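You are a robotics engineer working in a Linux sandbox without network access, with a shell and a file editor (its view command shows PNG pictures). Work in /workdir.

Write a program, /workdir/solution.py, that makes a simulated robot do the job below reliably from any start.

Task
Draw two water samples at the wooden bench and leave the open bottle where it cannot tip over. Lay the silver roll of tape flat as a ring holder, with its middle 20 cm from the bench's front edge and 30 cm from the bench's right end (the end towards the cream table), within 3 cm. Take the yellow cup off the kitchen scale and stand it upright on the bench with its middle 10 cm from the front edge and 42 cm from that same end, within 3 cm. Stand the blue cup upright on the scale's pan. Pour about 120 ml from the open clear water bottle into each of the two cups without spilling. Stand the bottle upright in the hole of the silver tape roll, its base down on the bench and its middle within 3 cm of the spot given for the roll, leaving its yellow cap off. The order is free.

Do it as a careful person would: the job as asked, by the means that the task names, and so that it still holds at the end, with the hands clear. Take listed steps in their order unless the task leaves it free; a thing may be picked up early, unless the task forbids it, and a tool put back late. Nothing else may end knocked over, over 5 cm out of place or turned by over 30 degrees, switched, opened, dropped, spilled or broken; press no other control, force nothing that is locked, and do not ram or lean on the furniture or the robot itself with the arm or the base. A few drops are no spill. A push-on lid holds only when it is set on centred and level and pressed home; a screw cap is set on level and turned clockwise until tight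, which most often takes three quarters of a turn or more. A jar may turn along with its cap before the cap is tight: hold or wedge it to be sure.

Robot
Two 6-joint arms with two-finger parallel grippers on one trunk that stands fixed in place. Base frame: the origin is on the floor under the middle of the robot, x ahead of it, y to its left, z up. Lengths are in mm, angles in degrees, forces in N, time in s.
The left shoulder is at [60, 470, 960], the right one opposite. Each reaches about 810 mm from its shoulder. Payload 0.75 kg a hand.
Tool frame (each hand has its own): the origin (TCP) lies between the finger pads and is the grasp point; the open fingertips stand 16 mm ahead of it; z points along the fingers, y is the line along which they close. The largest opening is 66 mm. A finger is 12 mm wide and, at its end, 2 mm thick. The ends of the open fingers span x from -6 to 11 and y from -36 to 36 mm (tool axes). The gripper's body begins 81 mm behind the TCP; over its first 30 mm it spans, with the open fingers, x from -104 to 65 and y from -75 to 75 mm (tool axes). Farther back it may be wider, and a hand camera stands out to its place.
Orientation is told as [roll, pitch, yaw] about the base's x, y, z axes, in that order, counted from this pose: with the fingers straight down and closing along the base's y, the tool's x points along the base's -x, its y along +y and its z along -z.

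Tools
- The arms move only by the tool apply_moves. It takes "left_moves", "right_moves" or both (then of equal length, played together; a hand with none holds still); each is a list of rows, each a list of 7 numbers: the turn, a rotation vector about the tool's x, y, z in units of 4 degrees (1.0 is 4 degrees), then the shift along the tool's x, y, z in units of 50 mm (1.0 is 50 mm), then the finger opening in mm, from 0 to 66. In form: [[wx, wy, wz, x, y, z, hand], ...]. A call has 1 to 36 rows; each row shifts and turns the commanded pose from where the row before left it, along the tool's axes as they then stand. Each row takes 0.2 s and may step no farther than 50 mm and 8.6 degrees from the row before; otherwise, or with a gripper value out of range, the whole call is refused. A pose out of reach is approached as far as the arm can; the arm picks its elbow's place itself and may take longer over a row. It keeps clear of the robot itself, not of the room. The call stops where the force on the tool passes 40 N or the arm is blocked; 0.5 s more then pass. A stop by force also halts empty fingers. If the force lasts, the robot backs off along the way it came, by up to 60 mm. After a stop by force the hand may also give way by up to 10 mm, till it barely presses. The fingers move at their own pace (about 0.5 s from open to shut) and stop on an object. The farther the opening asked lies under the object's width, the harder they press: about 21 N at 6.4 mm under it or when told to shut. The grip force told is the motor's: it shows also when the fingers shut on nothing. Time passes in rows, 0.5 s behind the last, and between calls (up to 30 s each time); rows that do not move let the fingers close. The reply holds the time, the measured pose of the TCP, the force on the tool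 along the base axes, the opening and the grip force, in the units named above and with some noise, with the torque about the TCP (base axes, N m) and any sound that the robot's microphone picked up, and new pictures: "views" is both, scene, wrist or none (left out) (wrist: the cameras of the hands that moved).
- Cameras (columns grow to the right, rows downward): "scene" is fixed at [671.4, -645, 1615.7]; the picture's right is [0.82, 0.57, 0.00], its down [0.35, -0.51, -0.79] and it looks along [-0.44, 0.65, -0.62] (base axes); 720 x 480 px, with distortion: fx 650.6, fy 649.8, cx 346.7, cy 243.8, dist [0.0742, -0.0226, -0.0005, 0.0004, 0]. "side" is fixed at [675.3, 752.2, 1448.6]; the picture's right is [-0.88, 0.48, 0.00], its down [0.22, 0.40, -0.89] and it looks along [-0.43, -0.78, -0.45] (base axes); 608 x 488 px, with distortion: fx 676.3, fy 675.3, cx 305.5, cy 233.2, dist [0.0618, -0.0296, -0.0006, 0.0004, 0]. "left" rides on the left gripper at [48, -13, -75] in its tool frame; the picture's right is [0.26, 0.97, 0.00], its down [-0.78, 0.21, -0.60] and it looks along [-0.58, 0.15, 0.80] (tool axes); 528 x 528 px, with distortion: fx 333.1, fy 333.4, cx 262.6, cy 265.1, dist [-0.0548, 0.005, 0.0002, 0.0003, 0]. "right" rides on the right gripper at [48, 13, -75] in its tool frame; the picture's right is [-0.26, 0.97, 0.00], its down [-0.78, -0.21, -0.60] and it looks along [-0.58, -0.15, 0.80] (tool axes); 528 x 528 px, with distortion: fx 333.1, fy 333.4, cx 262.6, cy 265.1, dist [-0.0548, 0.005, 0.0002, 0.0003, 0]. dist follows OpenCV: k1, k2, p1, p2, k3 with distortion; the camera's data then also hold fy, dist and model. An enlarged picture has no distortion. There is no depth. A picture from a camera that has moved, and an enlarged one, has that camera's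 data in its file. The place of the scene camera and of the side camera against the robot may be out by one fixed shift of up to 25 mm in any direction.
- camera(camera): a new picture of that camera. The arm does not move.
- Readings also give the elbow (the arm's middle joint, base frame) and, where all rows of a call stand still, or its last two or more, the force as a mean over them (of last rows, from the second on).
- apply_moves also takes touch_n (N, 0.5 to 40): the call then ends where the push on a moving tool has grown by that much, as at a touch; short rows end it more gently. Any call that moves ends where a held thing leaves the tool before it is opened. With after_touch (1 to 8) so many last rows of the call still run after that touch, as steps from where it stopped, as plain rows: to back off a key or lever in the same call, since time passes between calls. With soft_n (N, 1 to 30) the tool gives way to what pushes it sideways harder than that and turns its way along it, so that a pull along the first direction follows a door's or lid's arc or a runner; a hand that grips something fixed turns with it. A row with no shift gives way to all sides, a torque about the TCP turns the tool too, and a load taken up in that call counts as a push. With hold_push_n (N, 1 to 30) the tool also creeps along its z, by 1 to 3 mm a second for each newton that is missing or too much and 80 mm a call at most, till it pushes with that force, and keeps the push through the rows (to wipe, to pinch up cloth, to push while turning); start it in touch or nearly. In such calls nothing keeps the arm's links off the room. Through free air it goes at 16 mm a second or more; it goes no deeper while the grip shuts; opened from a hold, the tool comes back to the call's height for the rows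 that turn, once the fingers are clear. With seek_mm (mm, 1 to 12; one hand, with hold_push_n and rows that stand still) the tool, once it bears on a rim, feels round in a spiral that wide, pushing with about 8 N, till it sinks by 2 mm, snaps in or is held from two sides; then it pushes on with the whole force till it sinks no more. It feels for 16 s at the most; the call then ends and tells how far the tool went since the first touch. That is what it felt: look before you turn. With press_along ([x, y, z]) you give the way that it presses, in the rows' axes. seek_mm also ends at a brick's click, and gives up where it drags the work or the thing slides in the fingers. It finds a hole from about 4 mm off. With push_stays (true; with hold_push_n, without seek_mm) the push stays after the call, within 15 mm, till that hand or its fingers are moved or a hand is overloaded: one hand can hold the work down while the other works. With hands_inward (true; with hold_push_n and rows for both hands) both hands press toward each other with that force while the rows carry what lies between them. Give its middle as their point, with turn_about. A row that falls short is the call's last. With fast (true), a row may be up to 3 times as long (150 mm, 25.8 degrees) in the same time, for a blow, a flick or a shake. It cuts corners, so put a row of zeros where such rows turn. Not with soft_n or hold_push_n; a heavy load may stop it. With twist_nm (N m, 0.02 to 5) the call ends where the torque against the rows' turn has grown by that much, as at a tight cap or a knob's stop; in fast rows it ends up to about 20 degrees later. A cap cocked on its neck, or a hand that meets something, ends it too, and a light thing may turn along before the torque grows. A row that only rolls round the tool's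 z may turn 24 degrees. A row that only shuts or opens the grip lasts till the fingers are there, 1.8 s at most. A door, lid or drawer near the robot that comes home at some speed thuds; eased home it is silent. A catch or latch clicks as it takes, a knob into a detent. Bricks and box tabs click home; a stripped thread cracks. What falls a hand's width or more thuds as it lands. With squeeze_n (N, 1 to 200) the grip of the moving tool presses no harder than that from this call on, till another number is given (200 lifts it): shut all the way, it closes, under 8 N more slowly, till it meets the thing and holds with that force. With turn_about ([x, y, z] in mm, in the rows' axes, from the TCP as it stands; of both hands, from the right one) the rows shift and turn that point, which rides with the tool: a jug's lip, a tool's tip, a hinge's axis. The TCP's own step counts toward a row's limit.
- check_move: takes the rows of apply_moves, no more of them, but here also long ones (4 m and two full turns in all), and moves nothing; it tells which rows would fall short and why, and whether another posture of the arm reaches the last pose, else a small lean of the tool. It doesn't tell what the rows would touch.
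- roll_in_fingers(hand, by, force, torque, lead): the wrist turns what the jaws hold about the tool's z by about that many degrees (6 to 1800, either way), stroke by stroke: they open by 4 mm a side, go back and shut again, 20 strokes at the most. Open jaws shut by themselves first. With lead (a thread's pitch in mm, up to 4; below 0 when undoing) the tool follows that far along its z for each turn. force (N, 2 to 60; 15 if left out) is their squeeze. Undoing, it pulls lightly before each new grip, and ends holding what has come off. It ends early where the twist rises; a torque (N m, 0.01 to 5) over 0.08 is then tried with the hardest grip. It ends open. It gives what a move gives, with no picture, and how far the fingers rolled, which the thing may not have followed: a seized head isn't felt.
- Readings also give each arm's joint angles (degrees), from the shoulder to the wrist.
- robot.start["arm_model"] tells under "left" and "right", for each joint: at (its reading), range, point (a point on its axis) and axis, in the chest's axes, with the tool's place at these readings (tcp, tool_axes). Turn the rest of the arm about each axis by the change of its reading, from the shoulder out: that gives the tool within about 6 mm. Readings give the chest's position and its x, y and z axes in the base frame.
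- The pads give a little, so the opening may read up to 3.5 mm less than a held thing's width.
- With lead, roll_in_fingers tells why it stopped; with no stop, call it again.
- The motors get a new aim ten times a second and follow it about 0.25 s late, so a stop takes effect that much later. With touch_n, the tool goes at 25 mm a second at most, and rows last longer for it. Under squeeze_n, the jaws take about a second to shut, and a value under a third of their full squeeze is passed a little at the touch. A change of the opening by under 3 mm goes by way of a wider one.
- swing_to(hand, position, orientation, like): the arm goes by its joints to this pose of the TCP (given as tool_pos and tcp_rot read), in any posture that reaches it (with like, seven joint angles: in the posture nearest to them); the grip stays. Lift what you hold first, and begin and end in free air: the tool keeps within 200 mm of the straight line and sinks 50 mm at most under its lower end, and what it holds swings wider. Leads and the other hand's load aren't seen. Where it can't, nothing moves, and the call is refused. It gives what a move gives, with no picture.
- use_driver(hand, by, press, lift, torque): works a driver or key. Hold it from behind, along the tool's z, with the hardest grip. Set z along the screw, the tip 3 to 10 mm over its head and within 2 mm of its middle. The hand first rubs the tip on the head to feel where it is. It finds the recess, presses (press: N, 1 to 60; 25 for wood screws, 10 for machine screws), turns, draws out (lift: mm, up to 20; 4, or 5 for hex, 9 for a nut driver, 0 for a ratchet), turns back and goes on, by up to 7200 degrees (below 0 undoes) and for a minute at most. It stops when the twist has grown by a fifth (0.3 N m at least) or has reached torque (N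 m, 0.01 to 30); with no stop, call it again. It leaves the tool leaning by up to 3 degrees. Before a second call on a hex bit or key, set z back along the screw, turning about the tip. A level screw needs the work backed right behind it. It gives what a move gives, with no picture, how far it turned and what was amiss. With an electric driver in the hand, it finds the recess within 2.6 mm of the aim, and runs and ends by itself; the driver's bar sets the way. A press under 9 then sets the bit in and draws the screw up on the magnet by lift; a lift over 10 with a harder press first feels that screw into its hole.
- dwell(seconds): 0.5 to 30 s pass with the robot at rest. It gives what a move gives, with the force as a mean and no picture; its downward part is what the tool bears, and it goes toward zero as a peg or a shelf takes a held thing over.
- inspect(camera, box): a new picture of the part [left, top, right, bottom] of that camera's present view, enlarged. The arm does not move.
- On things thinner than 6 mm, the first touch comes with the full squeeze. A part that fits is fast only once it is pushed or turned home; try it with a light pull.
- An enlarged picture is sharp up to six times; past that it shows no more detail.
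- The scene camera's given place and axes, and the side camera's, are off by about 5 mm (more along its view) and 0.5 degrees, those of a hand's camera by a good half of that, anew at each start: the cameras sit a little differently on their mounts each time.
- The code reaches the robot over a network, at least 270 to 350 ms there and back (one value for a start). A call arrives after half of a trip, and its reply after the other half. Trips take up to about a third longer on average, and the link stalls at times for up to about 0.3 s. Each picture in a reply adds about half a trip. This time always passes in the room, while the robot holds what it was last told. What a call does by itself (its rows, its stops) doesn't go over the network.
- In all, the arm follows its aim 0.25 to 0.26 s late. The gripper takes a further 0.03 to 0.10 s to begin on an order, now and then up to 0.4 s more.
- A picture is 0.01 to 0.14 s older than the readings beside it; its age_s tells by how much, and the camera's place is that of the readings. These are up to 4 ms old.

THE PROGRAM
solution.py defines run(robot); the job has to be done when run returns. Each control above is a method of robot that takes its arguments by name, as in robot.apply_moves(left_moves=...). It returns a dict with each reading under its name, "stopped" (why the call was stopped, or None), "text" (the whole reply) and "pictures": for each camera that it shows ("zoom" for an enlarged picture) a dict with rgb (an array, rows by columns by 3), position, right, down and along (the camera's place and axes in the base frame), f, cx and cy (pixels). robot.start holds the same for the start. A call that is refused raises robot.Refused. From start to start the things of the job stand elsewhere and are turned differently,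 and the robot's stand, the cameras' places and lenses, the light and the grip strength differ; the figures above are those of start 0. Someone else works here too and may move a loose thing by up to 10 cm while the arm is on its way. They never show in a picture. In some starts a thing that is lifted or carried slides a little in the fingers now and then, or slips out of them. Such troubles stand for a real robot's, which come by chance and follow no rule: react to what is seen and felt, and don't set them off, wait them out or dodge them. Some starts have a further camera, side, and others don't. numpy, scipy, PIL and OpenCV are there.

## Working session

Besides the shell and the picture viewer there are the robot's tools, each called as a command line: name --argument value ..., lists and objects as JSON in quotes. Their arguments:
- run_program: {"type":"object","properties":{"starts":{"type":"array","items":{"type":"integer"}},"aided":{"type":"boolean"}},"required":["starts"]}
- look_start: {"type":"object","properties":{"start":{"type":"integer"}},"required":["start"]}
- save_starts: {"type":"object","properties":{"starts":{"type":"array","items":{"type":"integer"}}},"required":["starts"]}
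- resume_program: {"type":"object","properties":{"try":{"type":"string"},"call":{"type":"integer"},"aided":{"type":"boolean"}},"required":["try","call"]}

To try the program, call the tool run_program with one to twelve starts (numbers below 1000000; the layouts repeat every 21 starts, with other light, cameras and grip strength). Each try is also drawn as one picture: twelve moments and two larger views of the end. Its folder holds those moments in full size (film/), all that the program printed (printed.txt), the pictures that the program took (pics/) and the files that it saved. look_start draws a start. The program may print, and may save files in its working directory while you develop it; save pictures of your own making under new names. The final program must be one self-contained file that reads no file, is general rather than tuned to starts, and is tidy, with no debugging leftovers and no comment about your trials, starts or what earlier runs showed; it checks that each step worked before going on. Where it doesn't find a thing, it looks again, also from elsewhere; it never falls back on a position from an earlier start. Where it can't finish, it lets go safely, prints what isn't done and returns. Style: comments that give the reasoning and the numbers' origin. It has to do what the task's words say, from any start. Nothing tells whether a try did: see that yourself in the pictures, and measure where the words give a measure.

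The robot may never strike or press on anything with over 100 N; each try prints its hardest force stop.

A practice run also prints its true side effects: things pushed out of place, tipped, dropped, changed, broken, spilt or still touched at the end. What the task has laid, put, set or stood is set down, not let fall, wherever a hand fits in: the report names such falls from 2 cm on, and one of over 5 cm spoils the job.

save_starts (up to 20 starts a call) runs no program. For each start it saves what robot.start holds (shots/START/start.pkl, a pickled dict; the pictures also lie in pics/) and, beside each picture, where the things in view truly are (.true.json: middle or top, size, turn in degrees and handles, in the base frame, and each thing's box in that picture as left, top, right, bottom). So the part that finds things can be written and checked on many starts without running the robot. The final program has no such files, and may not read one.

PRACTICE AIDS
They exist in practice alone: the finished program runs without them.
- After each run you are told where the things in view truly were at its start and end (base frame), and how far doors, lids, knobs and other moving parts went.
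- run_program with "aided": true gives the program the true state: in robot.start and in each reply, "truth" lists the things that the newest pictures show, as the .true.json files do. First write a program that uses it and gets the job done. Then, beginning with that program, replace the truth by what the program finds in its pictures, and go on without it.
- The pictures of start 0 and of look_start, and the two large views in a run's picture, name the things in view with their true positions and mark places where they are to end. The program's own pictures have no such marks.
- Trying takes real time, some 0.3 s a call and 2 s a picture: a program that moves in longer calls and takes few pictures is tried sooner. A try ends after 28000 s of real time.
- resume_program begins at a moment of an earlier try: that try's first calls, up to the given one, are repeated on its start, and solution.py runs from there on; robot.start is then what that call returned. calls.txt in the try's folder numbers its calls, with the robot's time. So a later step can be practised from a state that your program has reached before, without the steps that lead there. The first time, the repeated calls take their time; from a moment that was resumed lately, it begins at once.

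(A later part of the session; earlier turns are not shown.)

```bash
        x, y = (np.arange(-s, s + 1, step) + m for m, s in zip(middle, np.broadcast_to(span, 2)))
        places = self.on_support(np.array(list(itertools.product(x, y))))
        if height is not None:
            places[:, 2] = height
        best = -1, None
        for yaw in yaws:
            score = self.rate(name, pictures, places, about_z(yaw), step)
            if score.max() > best[0]:
                best = score.max(), (places[score.argmax()], about_z(yaw))
        return best

    def find(self, name, pictures):
        """Seek a thing wherever the arms could work on it; True if it was found."""
        spread = 30 if len(self.poses()) == 0 else 12
        if name == "bench":
            score, pose = self.search(name, pictures, (270, -500), 160, 8, range(-12, 13, 4))
            spread, enough = [spread, spread, 0, 0, 0, 3], 0.25
        elif name == "scale":       # the task says that the yellow cup starts on it
            if not self.knows("yellow"):
                return False
            score, pose = self.search(name, pictures, self.pose("yellow")[0], 80, 6,
                                      range(-90, 91, 6), BENCH_Z)
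            spread, enough = [spread, spread, 0, 0, 0, 4], 0.3
        else:
            height = BENCH_Z + SCALE_H if name == "yellow" and not self.knows("scale") else None
            score, pose = self.search(name, pictures, (450, -50), (260, 400), 6, height=height)
            spread, enough = STANDING * spread, 0.3
        if score > enough:
            self.put(name, pose, spread)
        return score > enough


E
cat > t_init.py <<'E'
import sys,pickle,json,time
exec(open('p1_geom.py').read()+open('p2_vision.py').read()+open('p3_world.py').read())
np.set_printoptions(precision=1,suppress=True,linewidth=200)
def truth(s):
    T=json.load(open(f'/workdir/shots/{s%21}/pics/000_scene.true.json'))['things']; o={}
    for t in T:
        n={'duct tape':'tape','full water bottle':'bottle'}.get(t['name'])
        if t['name']=='plastic cup': n='blue' if t['centre'][2]<960 else 'yellow'
        if n: o[n]=np.array([*t['centre'][:2],t['foot_top_z'][0]])
    o['scale']=o['yellow']+[2,0,-18]; o['bench']=o['yellow']-[200,570,18]; return o
if __name__=='__main__':
  for s in range(int(sys.argv[1]),int(sys.argv[2])):
    st=pickle.load(open(f'/workdir/shots/{s}/start.pkl','rb')); T=truth(s); t0=time.time()
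    for cam in('scene','side'):
        w=World(st); pic=w.picture(cam,st['pictures'][cam]); o=[]
        for n in('yellow','blue','tape','bottle'):
            sc,p=w.search(n,[pic],(450,-50),(260,400),6,height=918 if n=='yellow' else None); e=norm(p[0]-T[n]); o.append(f"{n} {sc:.2f} {e:3.0f}"+('!' if e>45 else ' '))
            if sc>.3: w.put(n,p,STANDING)
        if w.knows('yellow'):
            sc,p=w.search('scale',[pic],w.pose('yellow')[0],80,6,range(-90,91,6),900); e=norm(p[0]-T['scale']); o.append(f"scale {sc:.2f} {e:3.0f} y{heading(p[1][:,0]):.0f}"+('!' if e>45 else ' '))
        print(s,cam[:2],' '.join(o),f'{time.time()-t0:.0f}s')
E
(python3 t_init.py 0 20 > a.txt & python3 t_init.py 20 40 > b.txt; wait); cat a.txt b.txt
```

```text
0 sc yellow 0.40  14  blue 0.71  17  tape 0.68  16  bottle 0.29  14  scale 0.48  18 y0  6s
0 si yellow 0.61  30  blue 0.58  32  tape 0.62  39  bottle 0.27  43  scale 0.48  27 y0  12s
1 sc yellow 0.71  24  blue 0.56  22  tape 0.82  30  bottle 0.49  28  scale 0.43  18 y0  6s
1 si yellow 0.54  24  blue 0.56  24  tape 0.59  26  bottle 0.43  31  scale 0.49  15 y0  12s
2 sc yellow 0.59  12  blue 0.49  14  tape 0.76  14  bottle 0.23  11  scale 0.58  15 y0  7s
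2 si yellow 0.70  16  blue 0.79  16  tape 0.75  12  bottle 0.41  17  scale 0.39   9 y0  13s
3 sc yellow 0.63  18  blue 0.63  16  tape 0.82  15  bottle 0.41  17  scale 0.42  14 y0  6s
3 si yellow 0.68  23  blue 0.68  22  tape 0.64  32  bottle 0.36  42  scale 0.49  18 y0  13s
4 sc yellow 0.65  10  blue 0.47  10  tape 0.66   9  bottle 0.46   8  scale 0.46  13 y0  6s
4 si yellow 0.44  21  blue 0.72  22  tape 0.77  22  bottle 0.29  26  scale 0.46  16 y0  12s
5 sc yellow 0.54  18  blue 0.45  19  tape 0.74  29  bottle 0.30  24  scale 0.51  20 y0  6s
5 si yellow 0.35  31  blue 0.82  30  tape 0.74  23  bottle 0.32  26  scale 0.52  21 y0  13s
6 sc yellow 0.54  16  blue 0.59  17  tape 0.69  16  bottle 0.20 254! scale 0.49  13 y0  7s
6 si yellow 0.67  23  blue 0.67  27  tape 0.58  31  bottle 0.37  31  scale 0.42  13 y0  13s
7 sc yellow 0.60  18  blue 0.50  14  tape 0.65  20  bottle 0.41  19  scale 0.50  13 y0  7s
7 si yellow 0.47   3  blue 0.41   8  tape 0.85  10  bottle 0.12 224! scale 0.47   8 y0  14s
8 sc yellow 0.49  13  blue 0.38   9  tape 0.67  17  bottle 0.20  12  scale 0.57   9 y0  6s
8 si yellow 0.36  38  blue 0.79  38  tape 0.76  31  bottle 0.38  35  scale 0.46  32 y0  12s
9 sc yellow 0.58  28  blue 0.51  34  tape 0.67  35  bottle 0.43  36  scale 0.50  24 y0  7s
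9 si yellow 0.78  39  blue 0.76  35  tape 0.92  28  bottle 0.31  48! scale 0.21  27 y0  14s
10 sc yellow 0.62  30  blue 0.65  31  tape 0.83  23  bottle 0.47  27  scale 0.33  29 y0  6s
10 si yellow 0.57  30  blue 0.76  36  tape 0.70  22  bottle 0.34  32  scale 0.25  23 y0  12s
11 sc yellow 0.62  22  blue 0.63  19  tape 0.84  24  bottle 0.34  27  scale 0.36  18 y0  7s
11 si yellow 0.61  24  blue 0.63  29  tape 0.57  33  bottle 0.32  44  scale 0.26  19 y0  13s
12 sc yellow 0.61   8  blue 0.58   7  tape 0.85   3  bottle 0.21 253! scale 0.52   6 y0  6s
12 si yellow 0.68  31  blue 0.60  32  tape 0.60  37  bottle 0.39  41  scale 0.37  22 y0  13s
13 sc yellow 0.58   8  blue 0.54   8  tape 0.81   7  bottle 0.44   9  scale 0.42   6 y0  6s
13 si yellow 0.63  28  blue 0.57  31  tape 0.58  40  bottle 0.32  41  scale 0.45  20 y0  11s
14 sc yellow 0.63  23  blue 0.68  17  tape 0.85  15  bottle 0.45  17  scale 0.30  20 y0  6s
14 si yellow 0.39  42  blue 0.80  51! tape 0.69  42  bottle 0.32  54! scale 0.32  34 y0  12s
15 sc yellow 0.44   2  blue 0.60   8  tape 0.66   1  bottle 0.33   0  scale 0.47   2 y0  7s
15 si yellow 0.66  29  blue 0.70  33  tape 0.66  32  bottle 0.34  52! scale 0.40  23 y0  14s
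16 sc yellow 0.46  23  blue 0.48  25  tape 0.82  31  bottle 0.45  24  scale 0.53  23 y0  7s
16 si yellow 0.40  10  blue 0.77  20  tape 0.71  13  bottle 0.30  19  scale 0.42   6 y0  15s
17 sc yellow 0.54   4  blue 0.48   8  tape 0.69   2  bottle 0.20   5  scale 0.33   0 y0  6s
17 si yellow 0.42  38  blue 0.79  41  tape 0.71  29  bottle 0.34  43  scale 0.34  22 y0  14s
18 sc yellow 0.61   6  blue 0.59   6  tape 0.81   7  bottle 0.45   4  scale 0.28   4 y0  7s
18 si yellow 0.57  19  blue 0.62  19  tape 0.56  26  bottle 0.36  28  scale 0.39  15 y0  13s
19 sc yellow 0.60  12  blue 0.47   8  tape 0.85  11  bottle 0.41  13  scale 0.37   9 y0  6s
19 si yellow 0.58  17  blue 0.49   6  tape 0.87   4  bottle 0.13   8  scale 0.43   4 y0  13s
20 sc yellow 0.58  21  blue 0.47  19  tape 0.82  23  bottle 0.49  20  scale 0.41  18 y0  6s
20 si yellow 0.66  25  blue 0.56  33  tape 0.42  35  bottle 0.28 265! scale 0.45  21 y0  11s
21 sc yellow 0.61   7  blue 0.59   8  tape 0.56  11  bottle 0.30  11  scale 0.52  10 y0  6s
21 si yellow 0.62  24  blue 0.61  22  tape 0.55  23  bottle 0.32  34  scale 0.39  14 y0  12s
22 sc yellow 0.60   6  blue 0.47  13  tape 0.68  15  bottle 0.45  11  scale 0.46  10 y0  7s
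22 si yellow 0.62  20  blue 0.37  13  tape 0.85  11  bottle 0.11 247! scale 0.44  12 y0  13s
23 sc yellow 0.46   2  blue 0.62   4  tape 0.79   6  bottle 0.24   7  scale 0.44   6 y0  6s
23 si yellow 0.58  21  blue 0.53  22  tape 0.51  25  bottle 0.36  27  scale 0.37  18 y0  12s
24 sc yellow 0.54  16  blue 0.49  13  tape 0.79  15  bottle 0.36  13  scale 0.46  14 y0  6s
24 si yellow 0.35  57! blue 0.55  54! tape 0.53  61! bottle 0.28  78! scale 0.17  41 y6  12s
25 sc yellow 0.63   7  blue 0.58   8  tape 0.70   6  bottle 0.26   6  scale 0.54  10 y0  6s
25 si yellow 0.64  34  blue 0.69  34  tape 0.69  38  bottle 0.24  60! scale 0.50  29 y0  11s
26 sc yellow 0.60  28  blue 0.45  30  tape 0.62  30  bottle 0.35  27  scale 0.41  23 y0  6s
26 si yellow 0.52  16  blue 0.54  12  tape 0.75  17  bottle 0.10  13  scale 0.54  14 y0  12s
27 sc yellow 0.51  14  blue 0.56  19  tape 0.86  19  bottle 0.32  18  scale 0.59  13 y0  6s
27 si yellow 0.59  22  blue 0.61  23  tape 0.60  28  bottle 0.47  31  scale 0.44  18 y0  12s
28 sc yellow 0.60  16  blue 0.57  18  tape 0.79  13  bottle 0.39  12  scale 0.40  19 y0  6s
28 si yellow 0.71  22  blue 0.54  24  tape 0.44  25  bottle 0.34  31  scale 0.51  19 y0  13s
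29 sc yellow 0.64   6  blue 0.67   4  tape 0.80  12  bottle 0.37   6  scale 0.28   4 y0  6s
29 si yellow 0.67  13  blue 0.55  18  tape 0.56  16  bottle 0.30  14  scale 0.51  10 y0  11s
30 sc yellow 0.62  28  blue 0.58  28  tape 0.70  35  bottle 0.47  36  scale 0.47  24 y0  6s
30 si yellow 0.62  10  blue 0.65  13  tape 0.72   8  bottle 0.35  14  scale 0.49   4 y0  12s
31 sc yellow 0.58  26  blue 0.52  19  tape 0.82  17  bottle 0.24  21  scale 0.40  17 y0  6s
31 si yellow 0.67  18  blue 0.55  19  tape 0.47  27  bottle 0.27  34  scale 0.42   8 y0  11s
32 sc yellow 0.56  11  blue 0.62  11  tape 0.77  14  bottle 0.24  13  scale 0.56  12 y0  6s
32 si yellow 0.72  24  blue 0.54  24  tape 0.53  27  bottle 0.36  38  scale 0.39  22 y0  11s
33 sc yellow 0.49   6  blue 0.44  10  tape 0.79   9  bottle 0.41   6  scale 0.39  11 y0  5s
33 si yellow 0.66  17  blue 0.77  20  tape 0.73  11  bottle 0.33  18  scale 0.52  11 y0  11s
34 sc yellow 0.57  14  blue 0.62  12  tape 0.87  12  bottle 0.47  12  scale 0.33  13 y0  6s
34 si yellow 0.33  36  blue 0.68  36  tape 0.19  40  bottle 0.19  53! scale 0.18  21 y-66  10s
35 sc yellow 0.63   2  blue 0.62   6  tape 0.82   3  bottle 0.42   6  scale 0.51   7 y0  6s
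35 si yellow 0.59  44  blue 0.76  46! tape 0.75  36  bottle 0.30  51! scale 0.32  36 y0  12s
36 sc yellow 0.59  21  blue 0.59  19  tape 0.79  18  bottle 0.36  19  scale 0.26  15 y0  7s
36 si yellow 0.46   6  blue 0.48   6  tape 0.78  11  bottle 0.19   6  scale 0.65   8 y0  13s
37 sc yellow 0.59  36  blue 0.52  35  tape 0.61  43  bottle 0.43  40  scale 0.16  32 y0  8s
37 si yellow 0.44  39  blue 0.55  38  tape 0.61  41  bottle 0.35  41  scale 0.45  29 y0  15s
38 sc yellow 0.64  18  blue 0.53  19  tape 0.78  17  bottle 0.30 294! scale 0.52  19 y0  7s
38 si yellow 0.55  26  blue 0.76  29  tape 0.72  17  bottle 0.50  28  scale 0.21  12 y0  14s
39 sc yellow 0.62  24  blue 0.61  19  tape 0.83  26  bottle 0.48  30  scale 0.25  20 y0  6s
39 si yellow 0.47  30  blue 0.79  30  tape 0.72  23  bottle 0.37  26  scale 0.41  22 y0  13s
```

```bash
cd /workdir; ls; ls dev runs; cat dev/p1_geom.py
```

```text
dev
pics
runs
shots
solution.py
start0
dev:
a.txt
b.txt
cal1.pkl
cal1.py
cal2.py
cal3.pkl
cal3.py
cal4.py
cam0.py
fing.py
lib0.py
m.png
mont.py
o_2_00.png
o_2_01.png
o_2_02.png
o_2_03.png
o_2_04.png
o_2_05.png
o_2_06.png
o_2_07.png
o_2_08.png
o_2_09.png
o_2_10.png
o_2_11.png
o_2_12.png
o_2_13.png
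o_2_14.png
o_2_15.png
o_2_16.png
o_2_17.png
o_2_18.png
o_2_19.png
o_2_20.png
o_2_21.png
o_2_22.png
o_2_23.png
o_2_24.png
o_4_00.png
o_4_01.png
o_4_02.png
o_4_03.png
o_4_04.png
o_4_05.png
o_4_06.png
o_4_07.png
o_4_08.png
o_4_09.png
o_4_10.png
o_4_11.png
o_4_12.png
o_4_13.png
o_4_14.png
o_4_15.png
o_4_16.png
o_4_17.png
o_4_18.png
o_4_19.png
o_4_20.png
o_4_21.png
o_4_22.png
o_4_23.png
o_4_24.png
o_5_00.png
o_5_01.png
o_5_02.png
o_5_03.png
o_5_04.png
o_5_05.png
o_5_06.png
o_5_07.png
o_5_08.png
o_5_09.png
o_5_10.png
o_5_11.png
o_5_12.png
o_5_13.png
o_5_14.png
o_5_15.png
o_5_16.png
o_5_17.png
o_5_18.png
o_5_19.png
o_5_20.png
o_5_21.png
o_5_22.png
o_5_23.png
o_5_24.png
p1_geom.py
p2_vision.py
p3_world.py
scene_a.png
scene_b.png
t_init.py
tab.py
v1.py

runs:
003_start0
004_start2
004_start4
004_start5
005_start2
005_start4
005_start5
"""Draw two water samples and stand the open bottle in the tape roll.

The right hand moves the tape roll and handles the bottle; the left hand moves the cups and
watches the pouring. Each cup is filled while it stands on the kitchen scale, so that the
display tells how much went in. All places come from outlines fitted to the pictures; the same
fit calibrates the cameras and the arms' joints as the work goes on.

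Units: mm, degrees, grams, seconds. A pose is a pair (position, matrix of axes as columns).
"""
import itertools
import math

import cv2
import numpy as np
from scipy.spatial.transform import Rotation

# ---------------------------------------------------------------------------------------------
# The job, from the task's words. Spots are (from the front edge, from the right end).
# ---------------------------------------------------------------------------------------------
TAPE_SPOT = (200.0, 300.0)
YELLOW_SPOT = (100.0, 420.0)
SAMPLE = 120.0

# ---------------------------------------------------------------------------------------------
# Sizes of the things, measured in pictures. Heights count from a thing's own foot.
# ---------------------------------------------------------------------------------------------
BENCH_Z = 900.0
CUP_FOOT_R, CUP_RIM_R, CUP_H = 28.4, 36.2, 99.5
CUP_TAPER = math.degrees(math.atan2(CUP_RIM_R - CUP_FOOT_R, CUP_H))
TAPE_R, TAPE_HOLE_R, TAPE_H = 57.4, 38.0, 48.3
TAPE_CORE_R = 40.7                      # where the silver meets the brown cardboard core
BOTTLE_R, BOTTLE_H = 32.3, 213.0
LABEL_FOOT, LABEL_TOP = 62.9, 111.6     # the label's green band and its thin green line
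RING_R, RING_H = 14.0, 199.0            # the yellow ring that the cap left on the neck
LIP_R = 11.0
SCALE_HALF, SCALE_H = (110.0, 85.0), 18.0
PAN_MIDDLE = (18.0, 0.0)                # these three in the scale's axes, from its middle
DISPLAY_MIDDLE, DISPLAY_HALF = (-86.4, 0.0), (12.1, 30.0)
TARE_MIDDLE, TARE_R = (-86.4, -55.0), 9.3

# What each thing fills, as stacked cylinders (radius, bottom, top).
SOLIDS = {
    "tape": [(TAPE_R, 0, TAPE_H)],
    "yellow": [(32.5, 0, 50), (CUP_RIM_R, 50, CUP_H)],
    "blue": [(32.5, 0, 50), (CUP_RIM_R, 50, CUP_H)],
    "bottle": [(BOTTLE_R, 0, 152), (27, 152, 168), (22, 168, 182), (17, 182, BOTTLE_H)],
}
LOOSE = tuple(SOLIDS)

# ---------------------------------------------------------------------------------------------
# Geometry
# ---------------------------------------------------------------------------------------------
UP = np.array([0.0, 0.0, 1.0])
FINGERS_DOWN = np.diag([-1.0, 1.0, -1.0])   # the tool's axes at roll = pitch = yaw = 0


class Trouble(Exception):
    """A step did not work, and trying it again did not help."""


def norm(v):
    return np.linalg.norm(v, axis=-1)


def unit(v):
    return v / np.maximum(norm(v), 1e-9)[..., None]


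def ramp(x, low, high):
    """0 at low, 1 at high, linear between."""
    return np.clip((x - low) / (high - low), 0, 1)


def wrap(angle):
    return (angle + 180) % 360 - 180


def turn(vector):
    """The rotation matrix of a rotation vector in degrees."""
    return cv2.Rodrigues(np.radians(np.asarray(vector, float)))[0]


def turn_between(before, after):
    """The rotation vector, in base axes, that takes one set of axes to another."""
    return Rotation.from_matrix(after @ before.T).as_rotvec(degrees=True)


def about_y(angle):
    c, s = math.cos(math.radians(angle)), math.sin(math.radians(angle))
    return np.array([[c, 0, s], [0, 1, 0], [-s, 0, c]])


def about_z(angle):
    c, s = math.cos(math.radians(angle)), math.sin(math.radians(angle))
    return np.array([[c, -s, 0], [s, c, 0], [0, 0, 1]])


def heading(v):
    return math.degrees(math.atan2(v[1], v[0]))


def level(angle):
    """The horizontal unit vector of a heading."""
    return about_z(angle)[:, 0]


def lean(axes):
    """How far a thing's axis is from upright."""
    return math.degrees(math.acos(np.clip(axes[2, 2], -1, 1)))


def aim(yaw, down, roll=0.0):
    """Tool axes with the fingers pointing along yaw, so many degrees below the horizon."""
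    return about_z(yaw) @ about_y(90 + down) @ about_z(roll)


def compose(a, b):
    return a[0] + a[1] @ b[0], a[1] @ b[1]


def invert(a):
    return -a[1].T @ a[0], a[1].T


def nudge(pose, twist):
    """A pose shifted by twist[:3] and turned about its own origin by twist[3:]."""
    return pose[0] + twist[:3], turn(twist[3:]) @ pose[1]


def shifted(pose, by):
    return pose[0] + by, pose[1]


def between(a, b, share):
    return a[0] + (b[0] - a[0]) * share, turn(turn_between(a[1], b[1]) * share) @ a[1]


class Linkage:
    """One arm's kinematics: waist, shoulder, elbow and a three-joint wrist."""

    JOINTS = [0, 1, 3, 4, 5, 6]     # the readings list seven angles; the third never moves

    def __init__(self, start, hand):
        model = start["arm_model"][hand]
        point, at = np.array(model["point"]), np.array(model["at"])
        upper = point[3] - point[1]
        self.shoulder = point[1] + np.array(start["chest position"])
        self.upper, self.fore = norm(upper), norm(point[5] - point[3])
        self.hand = norm(np.array(model["tcp"]) - point[5])
        self.crank = math.degrees(math.atan2(upper[0], upper[2])) - at[1]
        mirror = math.copysign(1, model["axis"][0][2])
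        self.sign = np.array([mirror, 1, 1, mirror, 1, mirror])
        self.limits = np.array(model["range"])[self.JOINTS]

    def forward(self, joints):
        """The tool's pose, and a point and the axis of each joint."""
        q = joints * self.sign
        waist = about_z(q[0])
        elbow = self.shoulder + waist @ about_y(q[1] + self.crank)[:, 2] * self.upper
        fore = waist @ about_y(q[1] + q[2]) @ about_z(q[3])
        wrist = elbow + fore[:, 2] * self.fore
        tool = fore @ about_y(q[4]) @ about_z(q[5])
        points = np.array([self.shoulder, self.shoulder, elbow, wrist, wrist, wrist])
        axes = np.array([UP, waist[:, 1], waist[:, 1], fore[:, 2], fore[:, 1], tool[:, 2]])
        return (wrist + tool[:, 2] * self.hand, tool), points, axes * self.sign[:, None]

    def inverse(self, pose):
        """Joint angles for a pose, elbow up and forearm rolled least; None if out of reach."""
        wrist = pose[0] - pose[1][:, 2] * self.hand - self.shoulder
        a, b, c = self.upper, self.fore, norm(wrist)
        if not 0.3 * a < c < a + b:
            return None
        waist = heading(wrist)
        rise = math.degrees(math.atan2(math.hypot(wrist[0], wrist[1]), wrist[2])
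                            - math.acos((a * a + c * c - b * b) / (2 * a * c)))
        bend = 180 - math.degrees(math.acos((a * a + b * b - c * c) / (2 * a * b)))
        rest = (about_z(waist) @ about_y(rise + bend)).T @ pose[1]
        roll = heading(rest[:, 2])
        if abs(roll) > 90:
            roll = wrap(roll + 180)
        rest = about_z(-roll) @ rest
        pitch = math.degrees(math.atan2(rest[0, 2], rest[2, 2]))
        spin = math.degrees(math.atan2(rest[1, 0], rest[1, 1]))
        return self.sign * [waist, rise - self.crank, bend + self.crank, roll, pitch, spin]
```

```bash
cd /workdir; cat dev/p2_vision.py
```

```text
# ---------------------------------------------------------------------------------------------
# Pictures and outlines
# ---------------------------------------------------------------------------------------------
# Every camera's colours are scaled so that the bench's wood comes out as this; the colour
# limits in likeness() lie between the wood's colour and each thing's after that scaling.
WOOD = np.array([205.0, 175.0, 135.0])

# Edges of one open finger in the tool's axes (the other is its mirror image), fitted to the
# hand cameras' pictures: across the tip, along the inner face and along the outer ridge.
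FINGER_EDGES = np.array([[(5.4, 33.0, 16.8), (1.9, 32.9, 16.7)],
                         [(-3.4, 33.5, 10.4), (-21.4, 38.4, -40.2)],
                         [(9.4, 37.0, 12.6), (16.3, 50.8, -21.2)]])


def likeness(colour, rgb):
    """How much pixels look like a named colour, from 0 to 1."""
    r, g, b = rgb[..., 0], rgb[..., 1], rgb[..., 2]

    def over(p, q):
        return (p - q) / (p + q + 12)   # the 12 keeps the grain of dark pixels from counting

    light = (r + g + b) / 3
    if colour == "blue":
        return ramp(over(b, r), 0.12, 0.30)
    if colour == "yellow":
        return ramp(over(np.minimum(r, g), b), 0.27, 0.47) * ramp(over(r, g), -0.02, 0.03)
    if colour == "ring":                # thin, so its yellow is blurred with what lies behind
        return ramp(over(np.minimum(r, g), b), 0.10, 0.55) * ramp(over(r, g), -0.02, 0.03)
    if colour == "green":
        return ramp(over(g, r), -0.02, 0.20) * ramp(over(g, b), 0.0, 0.08)
    if colour == "display":
        return ramp(over(g, r), 0.0, 0.035) * ramp(over(g, b), 0.02, 0.05) * ramp(light, 70, 100)
    if colour == "silver":
        return ramp(over(r, b), 0.15, 0.09) * ramp(over(r, b), -0.2, -0.1) * ramp(light, 55, 85)
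    if colour == "wood":
        return ramp(over(r, b), 0.11, 0.16) * ramp(over(r, g), 0.02, 0.05) * ramp(light, 65, 100)
    return ramp(np.maximum(r, b), 125, 75) * ramp(abs(over(r, b)), 0.3, 0.2)    # black


class Picture:
    """A picture with its lens and colour balance; the camera's pose is the World's business."""

    def __init__(self, camera, data, balance):
        self.camera = camera
        self.focal = np.array([data["f"], data.get("fy", data["f"])])
        self.centre = np.array([data["cx"], data["cy"]])
        self.dist = np.array(data.get("dist", np.zeros(5)), float)
        self.size = np.array(data["rgb"].shape[1::-1])
        self.rgb = cv2.GaussianBlur(data["rgb"] * np.float32(balance), (0, 0), 0.7)
        self.maps = {}

    def project(self, eye, points):
        local = (points - eye[0]) @ eye[1]
        flat = np.clip(local[..., :2] / np.maximum(local[..., 2:], 1), -3, 3)
        x, y = flat[..., 0], flat[..., 1]
        k1, k2, p1, p2, k3 = self.dist
        r2 = np.minimum(x * x + y * y, 2)   # the lens model folds back far outside the picture
        bulge = 1 + r2 * (k1 + r2 * (k2 + r2 * k3))
        return self.centre + self.focal * np.stack(
            [x * bulge + 2 * p1 * x * y + p2 * (r2 + 2 * x * x),
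             y * bulge + p1 * (r2 + 2 * y * y) + 2 * p2 * x * y], -1)

    def contains(self, pixels, margin=4):
        return ((pixels > margin) & (pixels < self.size - 1 - margin)).all(-1)

    def sample(self, pixels, image=None):
        image = self.rgb if image is None else image
        grid = np.ascontiguousarray(pixels, np.float32).reshape(-1, pixels.shape[-2], 2)
        values = cv2.remap(image, grid, None, cv2.INTER_LINEAR, borderMode=cv2.BORDER_REPLICATE)
        return values.reshape(pixels.shape[:-1] + image.shape[2:])

    def agreement(self, mark, pixels, normals, reach):
        """How well a mark fits at these pixels when it may be up to reach pixels off (0 to 1)."""
        key = mark.colour, round(reach)
        if key not in self.maps:
            self.maps[key] = cv2.GaussianBlur(likeness(mark.colour, self.rgb), (0, 0), key[1] / 2)

        def value(steps):
            return self.sample(pixels + steps * reach * normals, self.maps[key])

        if mark.is_line:
            fit = np.clip(4 * (value(0) - np.maximum(value(1.7), value(-1.7))), -0.3, 1)
        else:
            fit = value(-1) - value(1)
        return fit * self.contains(pixels)

    def trace(self, mark, pixels, normals, reach):
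        """Seek a mark along its normals: how far out it lies, and where it was found at all."""
        steps = np.arange(-reach - 5, reach + 5.1, 0.5)
        rows = np.arange(len(pixels))[:, None]
        line = pixels[:, None] + normals[:, None] * steps[:, None]
        across = (normals[:, ::-1] * [1, -1])[:, None]
        profile = sum(self.sample(line + k * across) for k in (-1, 0, 1)) / 3
        peak = norm(np.roll(profile, -1, 1) - np.roll(profile, 1, 1))
        if mark.colour is None:         # any change of colour, but not the black robot's edge
            black = likeness("black", profile)
            response = (ramp(peak, 0, 10) + peak / 500) * (
                np.maximum(np.roll(black, 5, 1), np.roll(black, -5, 1)) < 0.7)
        else:
            like = likeness(mark.colour, profile)
            if mark.is_line:
                peak = like
                response = 2.5 * (like - np.maximum(np.roll(like, 9, 1), np.roll(like, -9, 1)))
            else:
                response = sum(np.roll(like, k, 1) - np.roll(like, -k, 1) for k in (1, 3, 5)) / 3
        nearness = np.where(abs(steps) <= reach, 1 - 0.4 * (steps / reach) ** 2, 0)
        best = ((response + 0.01) * nearness).argmax(1)[:, None].clip(10, len(steps) - 11)
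        found = response[rows, best][:, 0] > 0.4
        # The colour tells which edge it is; the steepest change tells exactly where it lies.
        window = np.arange(-4, 5)
        best += window[(peak[rows, best + window] * (1 - window ** 2 / 50)).argmax(1)][:, None]
        weight = peak[rows, best + window]
        weight = np.maximum(weight - 0.6 * weight.max(1, keepdims=True), 0) + 1e-9
        offsets = (weight * steps[best + window]).sum(1) / weight.sum(1)
        return offsets, found & self.contains(pixels + normals * offsets[:, None])


class Mark:
    """Points on a stretch of outline, each with a point further along and one on the inside.

    An edge has the colour on its inside only; a line is a thin stripe of the colour.
    slack is how far, in mm, the real outline may be from this simple shape.
    """

    def __init__(self, colour, points, onward, inside, is_line=False, slack=0.3):
        self.colour, self.is_line, self.slack = colour, is_line, slack
        self.points, self.onward, self.inside = points, onward, inside

    def seen_from(self, picture, eye):
        """The points' pixels and their outward normals."""
        pixels = picture.project(eye, self.points)
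        normals = unit(picture.project(eye, self.onward) - pixels)[..., ::-1] * [1, -1]
        outward = ((pixels - picture.project(eye, self.inside)) * normals).sum(-1)
        return pixels, normals * np.where(outward < 0, -1, 1)[..., None]


def round_outline(name, pose, eye):
    """The marks of a cup, the roll or the bottle; pose[0] may hold many places at once."""
    foot, axis = pose[0][..., None, :], pose[1][:, 2]
    height = (eye - foot) @ axis
    away = eye - foot - height[..., None] * axis
    toward = unit(away)
    aside = np.cross(axis, toward)
    spread = np.linspace(-0.92, 0.92, 16)

    def at(angle, r, h):
        """A point of the thing; angle is in radians from the side that faces the camera."""
        angle, r, h = (np.asarray(v, float)[..., None] for v in (angle, r, h))
        return foot + r * (np.cos(angle) * toward + np.sin(angle) * aside) + h * axis

    def arc(colour, angle, r, h, inside, **more):
        return Mark(colour, at(angle, r, h), at(angle + 0.02, r, h), inside, **more)

    def flanks(colour, r0, h0, r1, h1):
        slope = (r1 - r0) / (h1 - h0)
        graze = np.arccos(np.clip((r0 + slope * (height - h0)) / (norm(away) + 1e-6), -1, 1))
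        angle = graze * np.repeat([-1, 1], 8)
        h = np.tile(np.linspace(h0 + 3, h1 - 5, 8), 2)
        r = r0 + slope * (h - h0)
        return graze, Mark(colour, at(angle, r, h), at(angle, r + slope, h + 1), at(0, 0, h))

    if name == "bottle":
        graze, sides = flanks(None, BOTTLE_R, LABEL_FOOT, BOTTLE_R, LABEL_TOP)
        near = 0.9 * graze * spread
        return [sides,
                arc("green", near, BOTTLE_R, LABEL_FOOT, at(near, BOTTLE_R, LABEL_TOP)),
                arc("green", near, BOTTLE_R, LABEL_TOP, foot, is_line=True),
                arc("ring", 1.6 * spread, RING_R, RING_H, foot, is_line=True, slack=0.6)]
    colour, r0, h0, r1, h1 = (("silver", TAPE_R, 0, TAPE_R, TAPE_H) if name == "tape" else
                              (name, CUP_FOOT_R, 1.4, CUP_RIM_R, CUP_H))
    graze, sides = flanks(colour, r0, h0, r1, h1)
    near, far = graze * spread, np.pi + (np.pi - graze) * spread
    middle = at(0, 0, h1 / 2)
    marks = [sides, arc(colour, np.where(height > h0, near, far), r0, h0, middle, slack=0.7),
             arc(colour, np.where(height > h1, far, near), r1, h1, middle)]
    if name == "tape":
        circle = np.linspace(0, 2 * np.pi, 24, endpoint=False)
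        marks.append(arc(colour, circle, TAPE_CORE_R, TAPE_H, at(circle, TAPE_R, TAPE_H)))
    return marks


def straight_mark(colour, pose, edges, count, inward, slack=0.3):
    """A mark along straight edges given in a pose's axes; inward leads to each edge's inside."""
    edges = np.asarray(edges, float)
    along = (edges[:, 1] - edges[:, 0])[:, None]
    points = edges[:, :1] + along * np.linspace(0, 1, count)[:, None]
    return Mark(colour, *(pose[0][..., None, :] + p.reshape(-1, 3) @ pose[1].T for p in (
        points, points + 0.3 * unit(along), points + np.asarray(inward)[:, None])), slack=slack)


def scale_outline(pose):
    def frame(colour, middle, half, corner, count, slack):
        (x, y), (a, b) = middle, half
        edges = [[(x + s * a, y + t * (b - corner), SCALE_H) for t in (-1, 1)] for s in (-1, 1)]
        edges += [[(x + t * (a - corner), y + s * b, SCALE_H) for t in (-1, 1)] for s in (-1, 1)]
        inward = [(3, 0, 0), (-3, 0, 0), (0, 3, 0), (0, -3, 0)]
        return straight_mark(colour, pose, edges, count, inward, slack)

    spokes = np.array([level(a) for a in range(0, 360, 30)])
    rim = np.r_[TARE_MIDDLE, SCALE_H + 1.5] + TARE_R * spokes
    button = straight_mark("black", pose, np.stack([rim, rim + np.cross(UP, spokes)], 1), 1,
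                           -3 * spokes, 0.8)
    return [frame("silver", (0, 0), SCALE_HALF, 22, 6, 3.0), button,
            frame("display", DISPLAY_MIDDLE, DISPLAY_HALF, 4, 6, 0.3)]


def bench_outline(pose, eye):
    """The front edge and the right end, from their corner on.

    From beside the bench its wooden side hides where the top ends, so an edge counts only
    for a camera that is above the top.
    """
    local = (eye - pose[0]) @ pose[1]
    edges = [([(0, 20, 0), (0, 760, 0)], (5, 0, 0)), ([(20, 0, 0), (420, 0, 0)], (0, 5, 0))]
    return [straight_mark("wood", pose, [edge], 30, [inward], 2.5)
            for (edge, inward), within in zip(edges, local) if within > 5]


def finger_outline(pose, opening):
    edges = FINGER_EDGES + [0, (opening - 66) / 2, 0]
    inward = np.array([(0, 0, -3), (3, 1, 0), (-3, 0, 0)])
    return [straight_mark("black", pose, edges * flip, 9, inward * flip, 0.1)
            for flip in ([1, 1, 1], [1, -1, 1])]


def behind(eye, points, pose, solid):
    """Which points a thing hides from an eye."""
    start, ray = (eye - pose[0]) @ pose[1], (points - eye) @ pose[1] + 1e-9
    a, b = (ray[..., :2] ** 2).sum(-1), ray[..., :2] @ start[:2]
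    hidden = np.zeros(points.shape[:-1], bool)
    for radius, bottom, top in solid:
        square = b * b - a * (start[:2] @ start[:2] - (radius + 1.5) ** 2)
        root = np.sqrt(np.maximum(square, 0))
        ends = (bottom - start[2]) / ray[..., 2], (top - start[2]) / ray[..., 2]
        enter = np.maximum(np.maximum((-b - root) / a, np.minimum(*ends)), 0)
        leave = np.minimum(np.minimum((-b + root) / a, np.maximum(*ends)), 1)
        hidden |= (square > 0) & (enter < leave)
    return hidden
```

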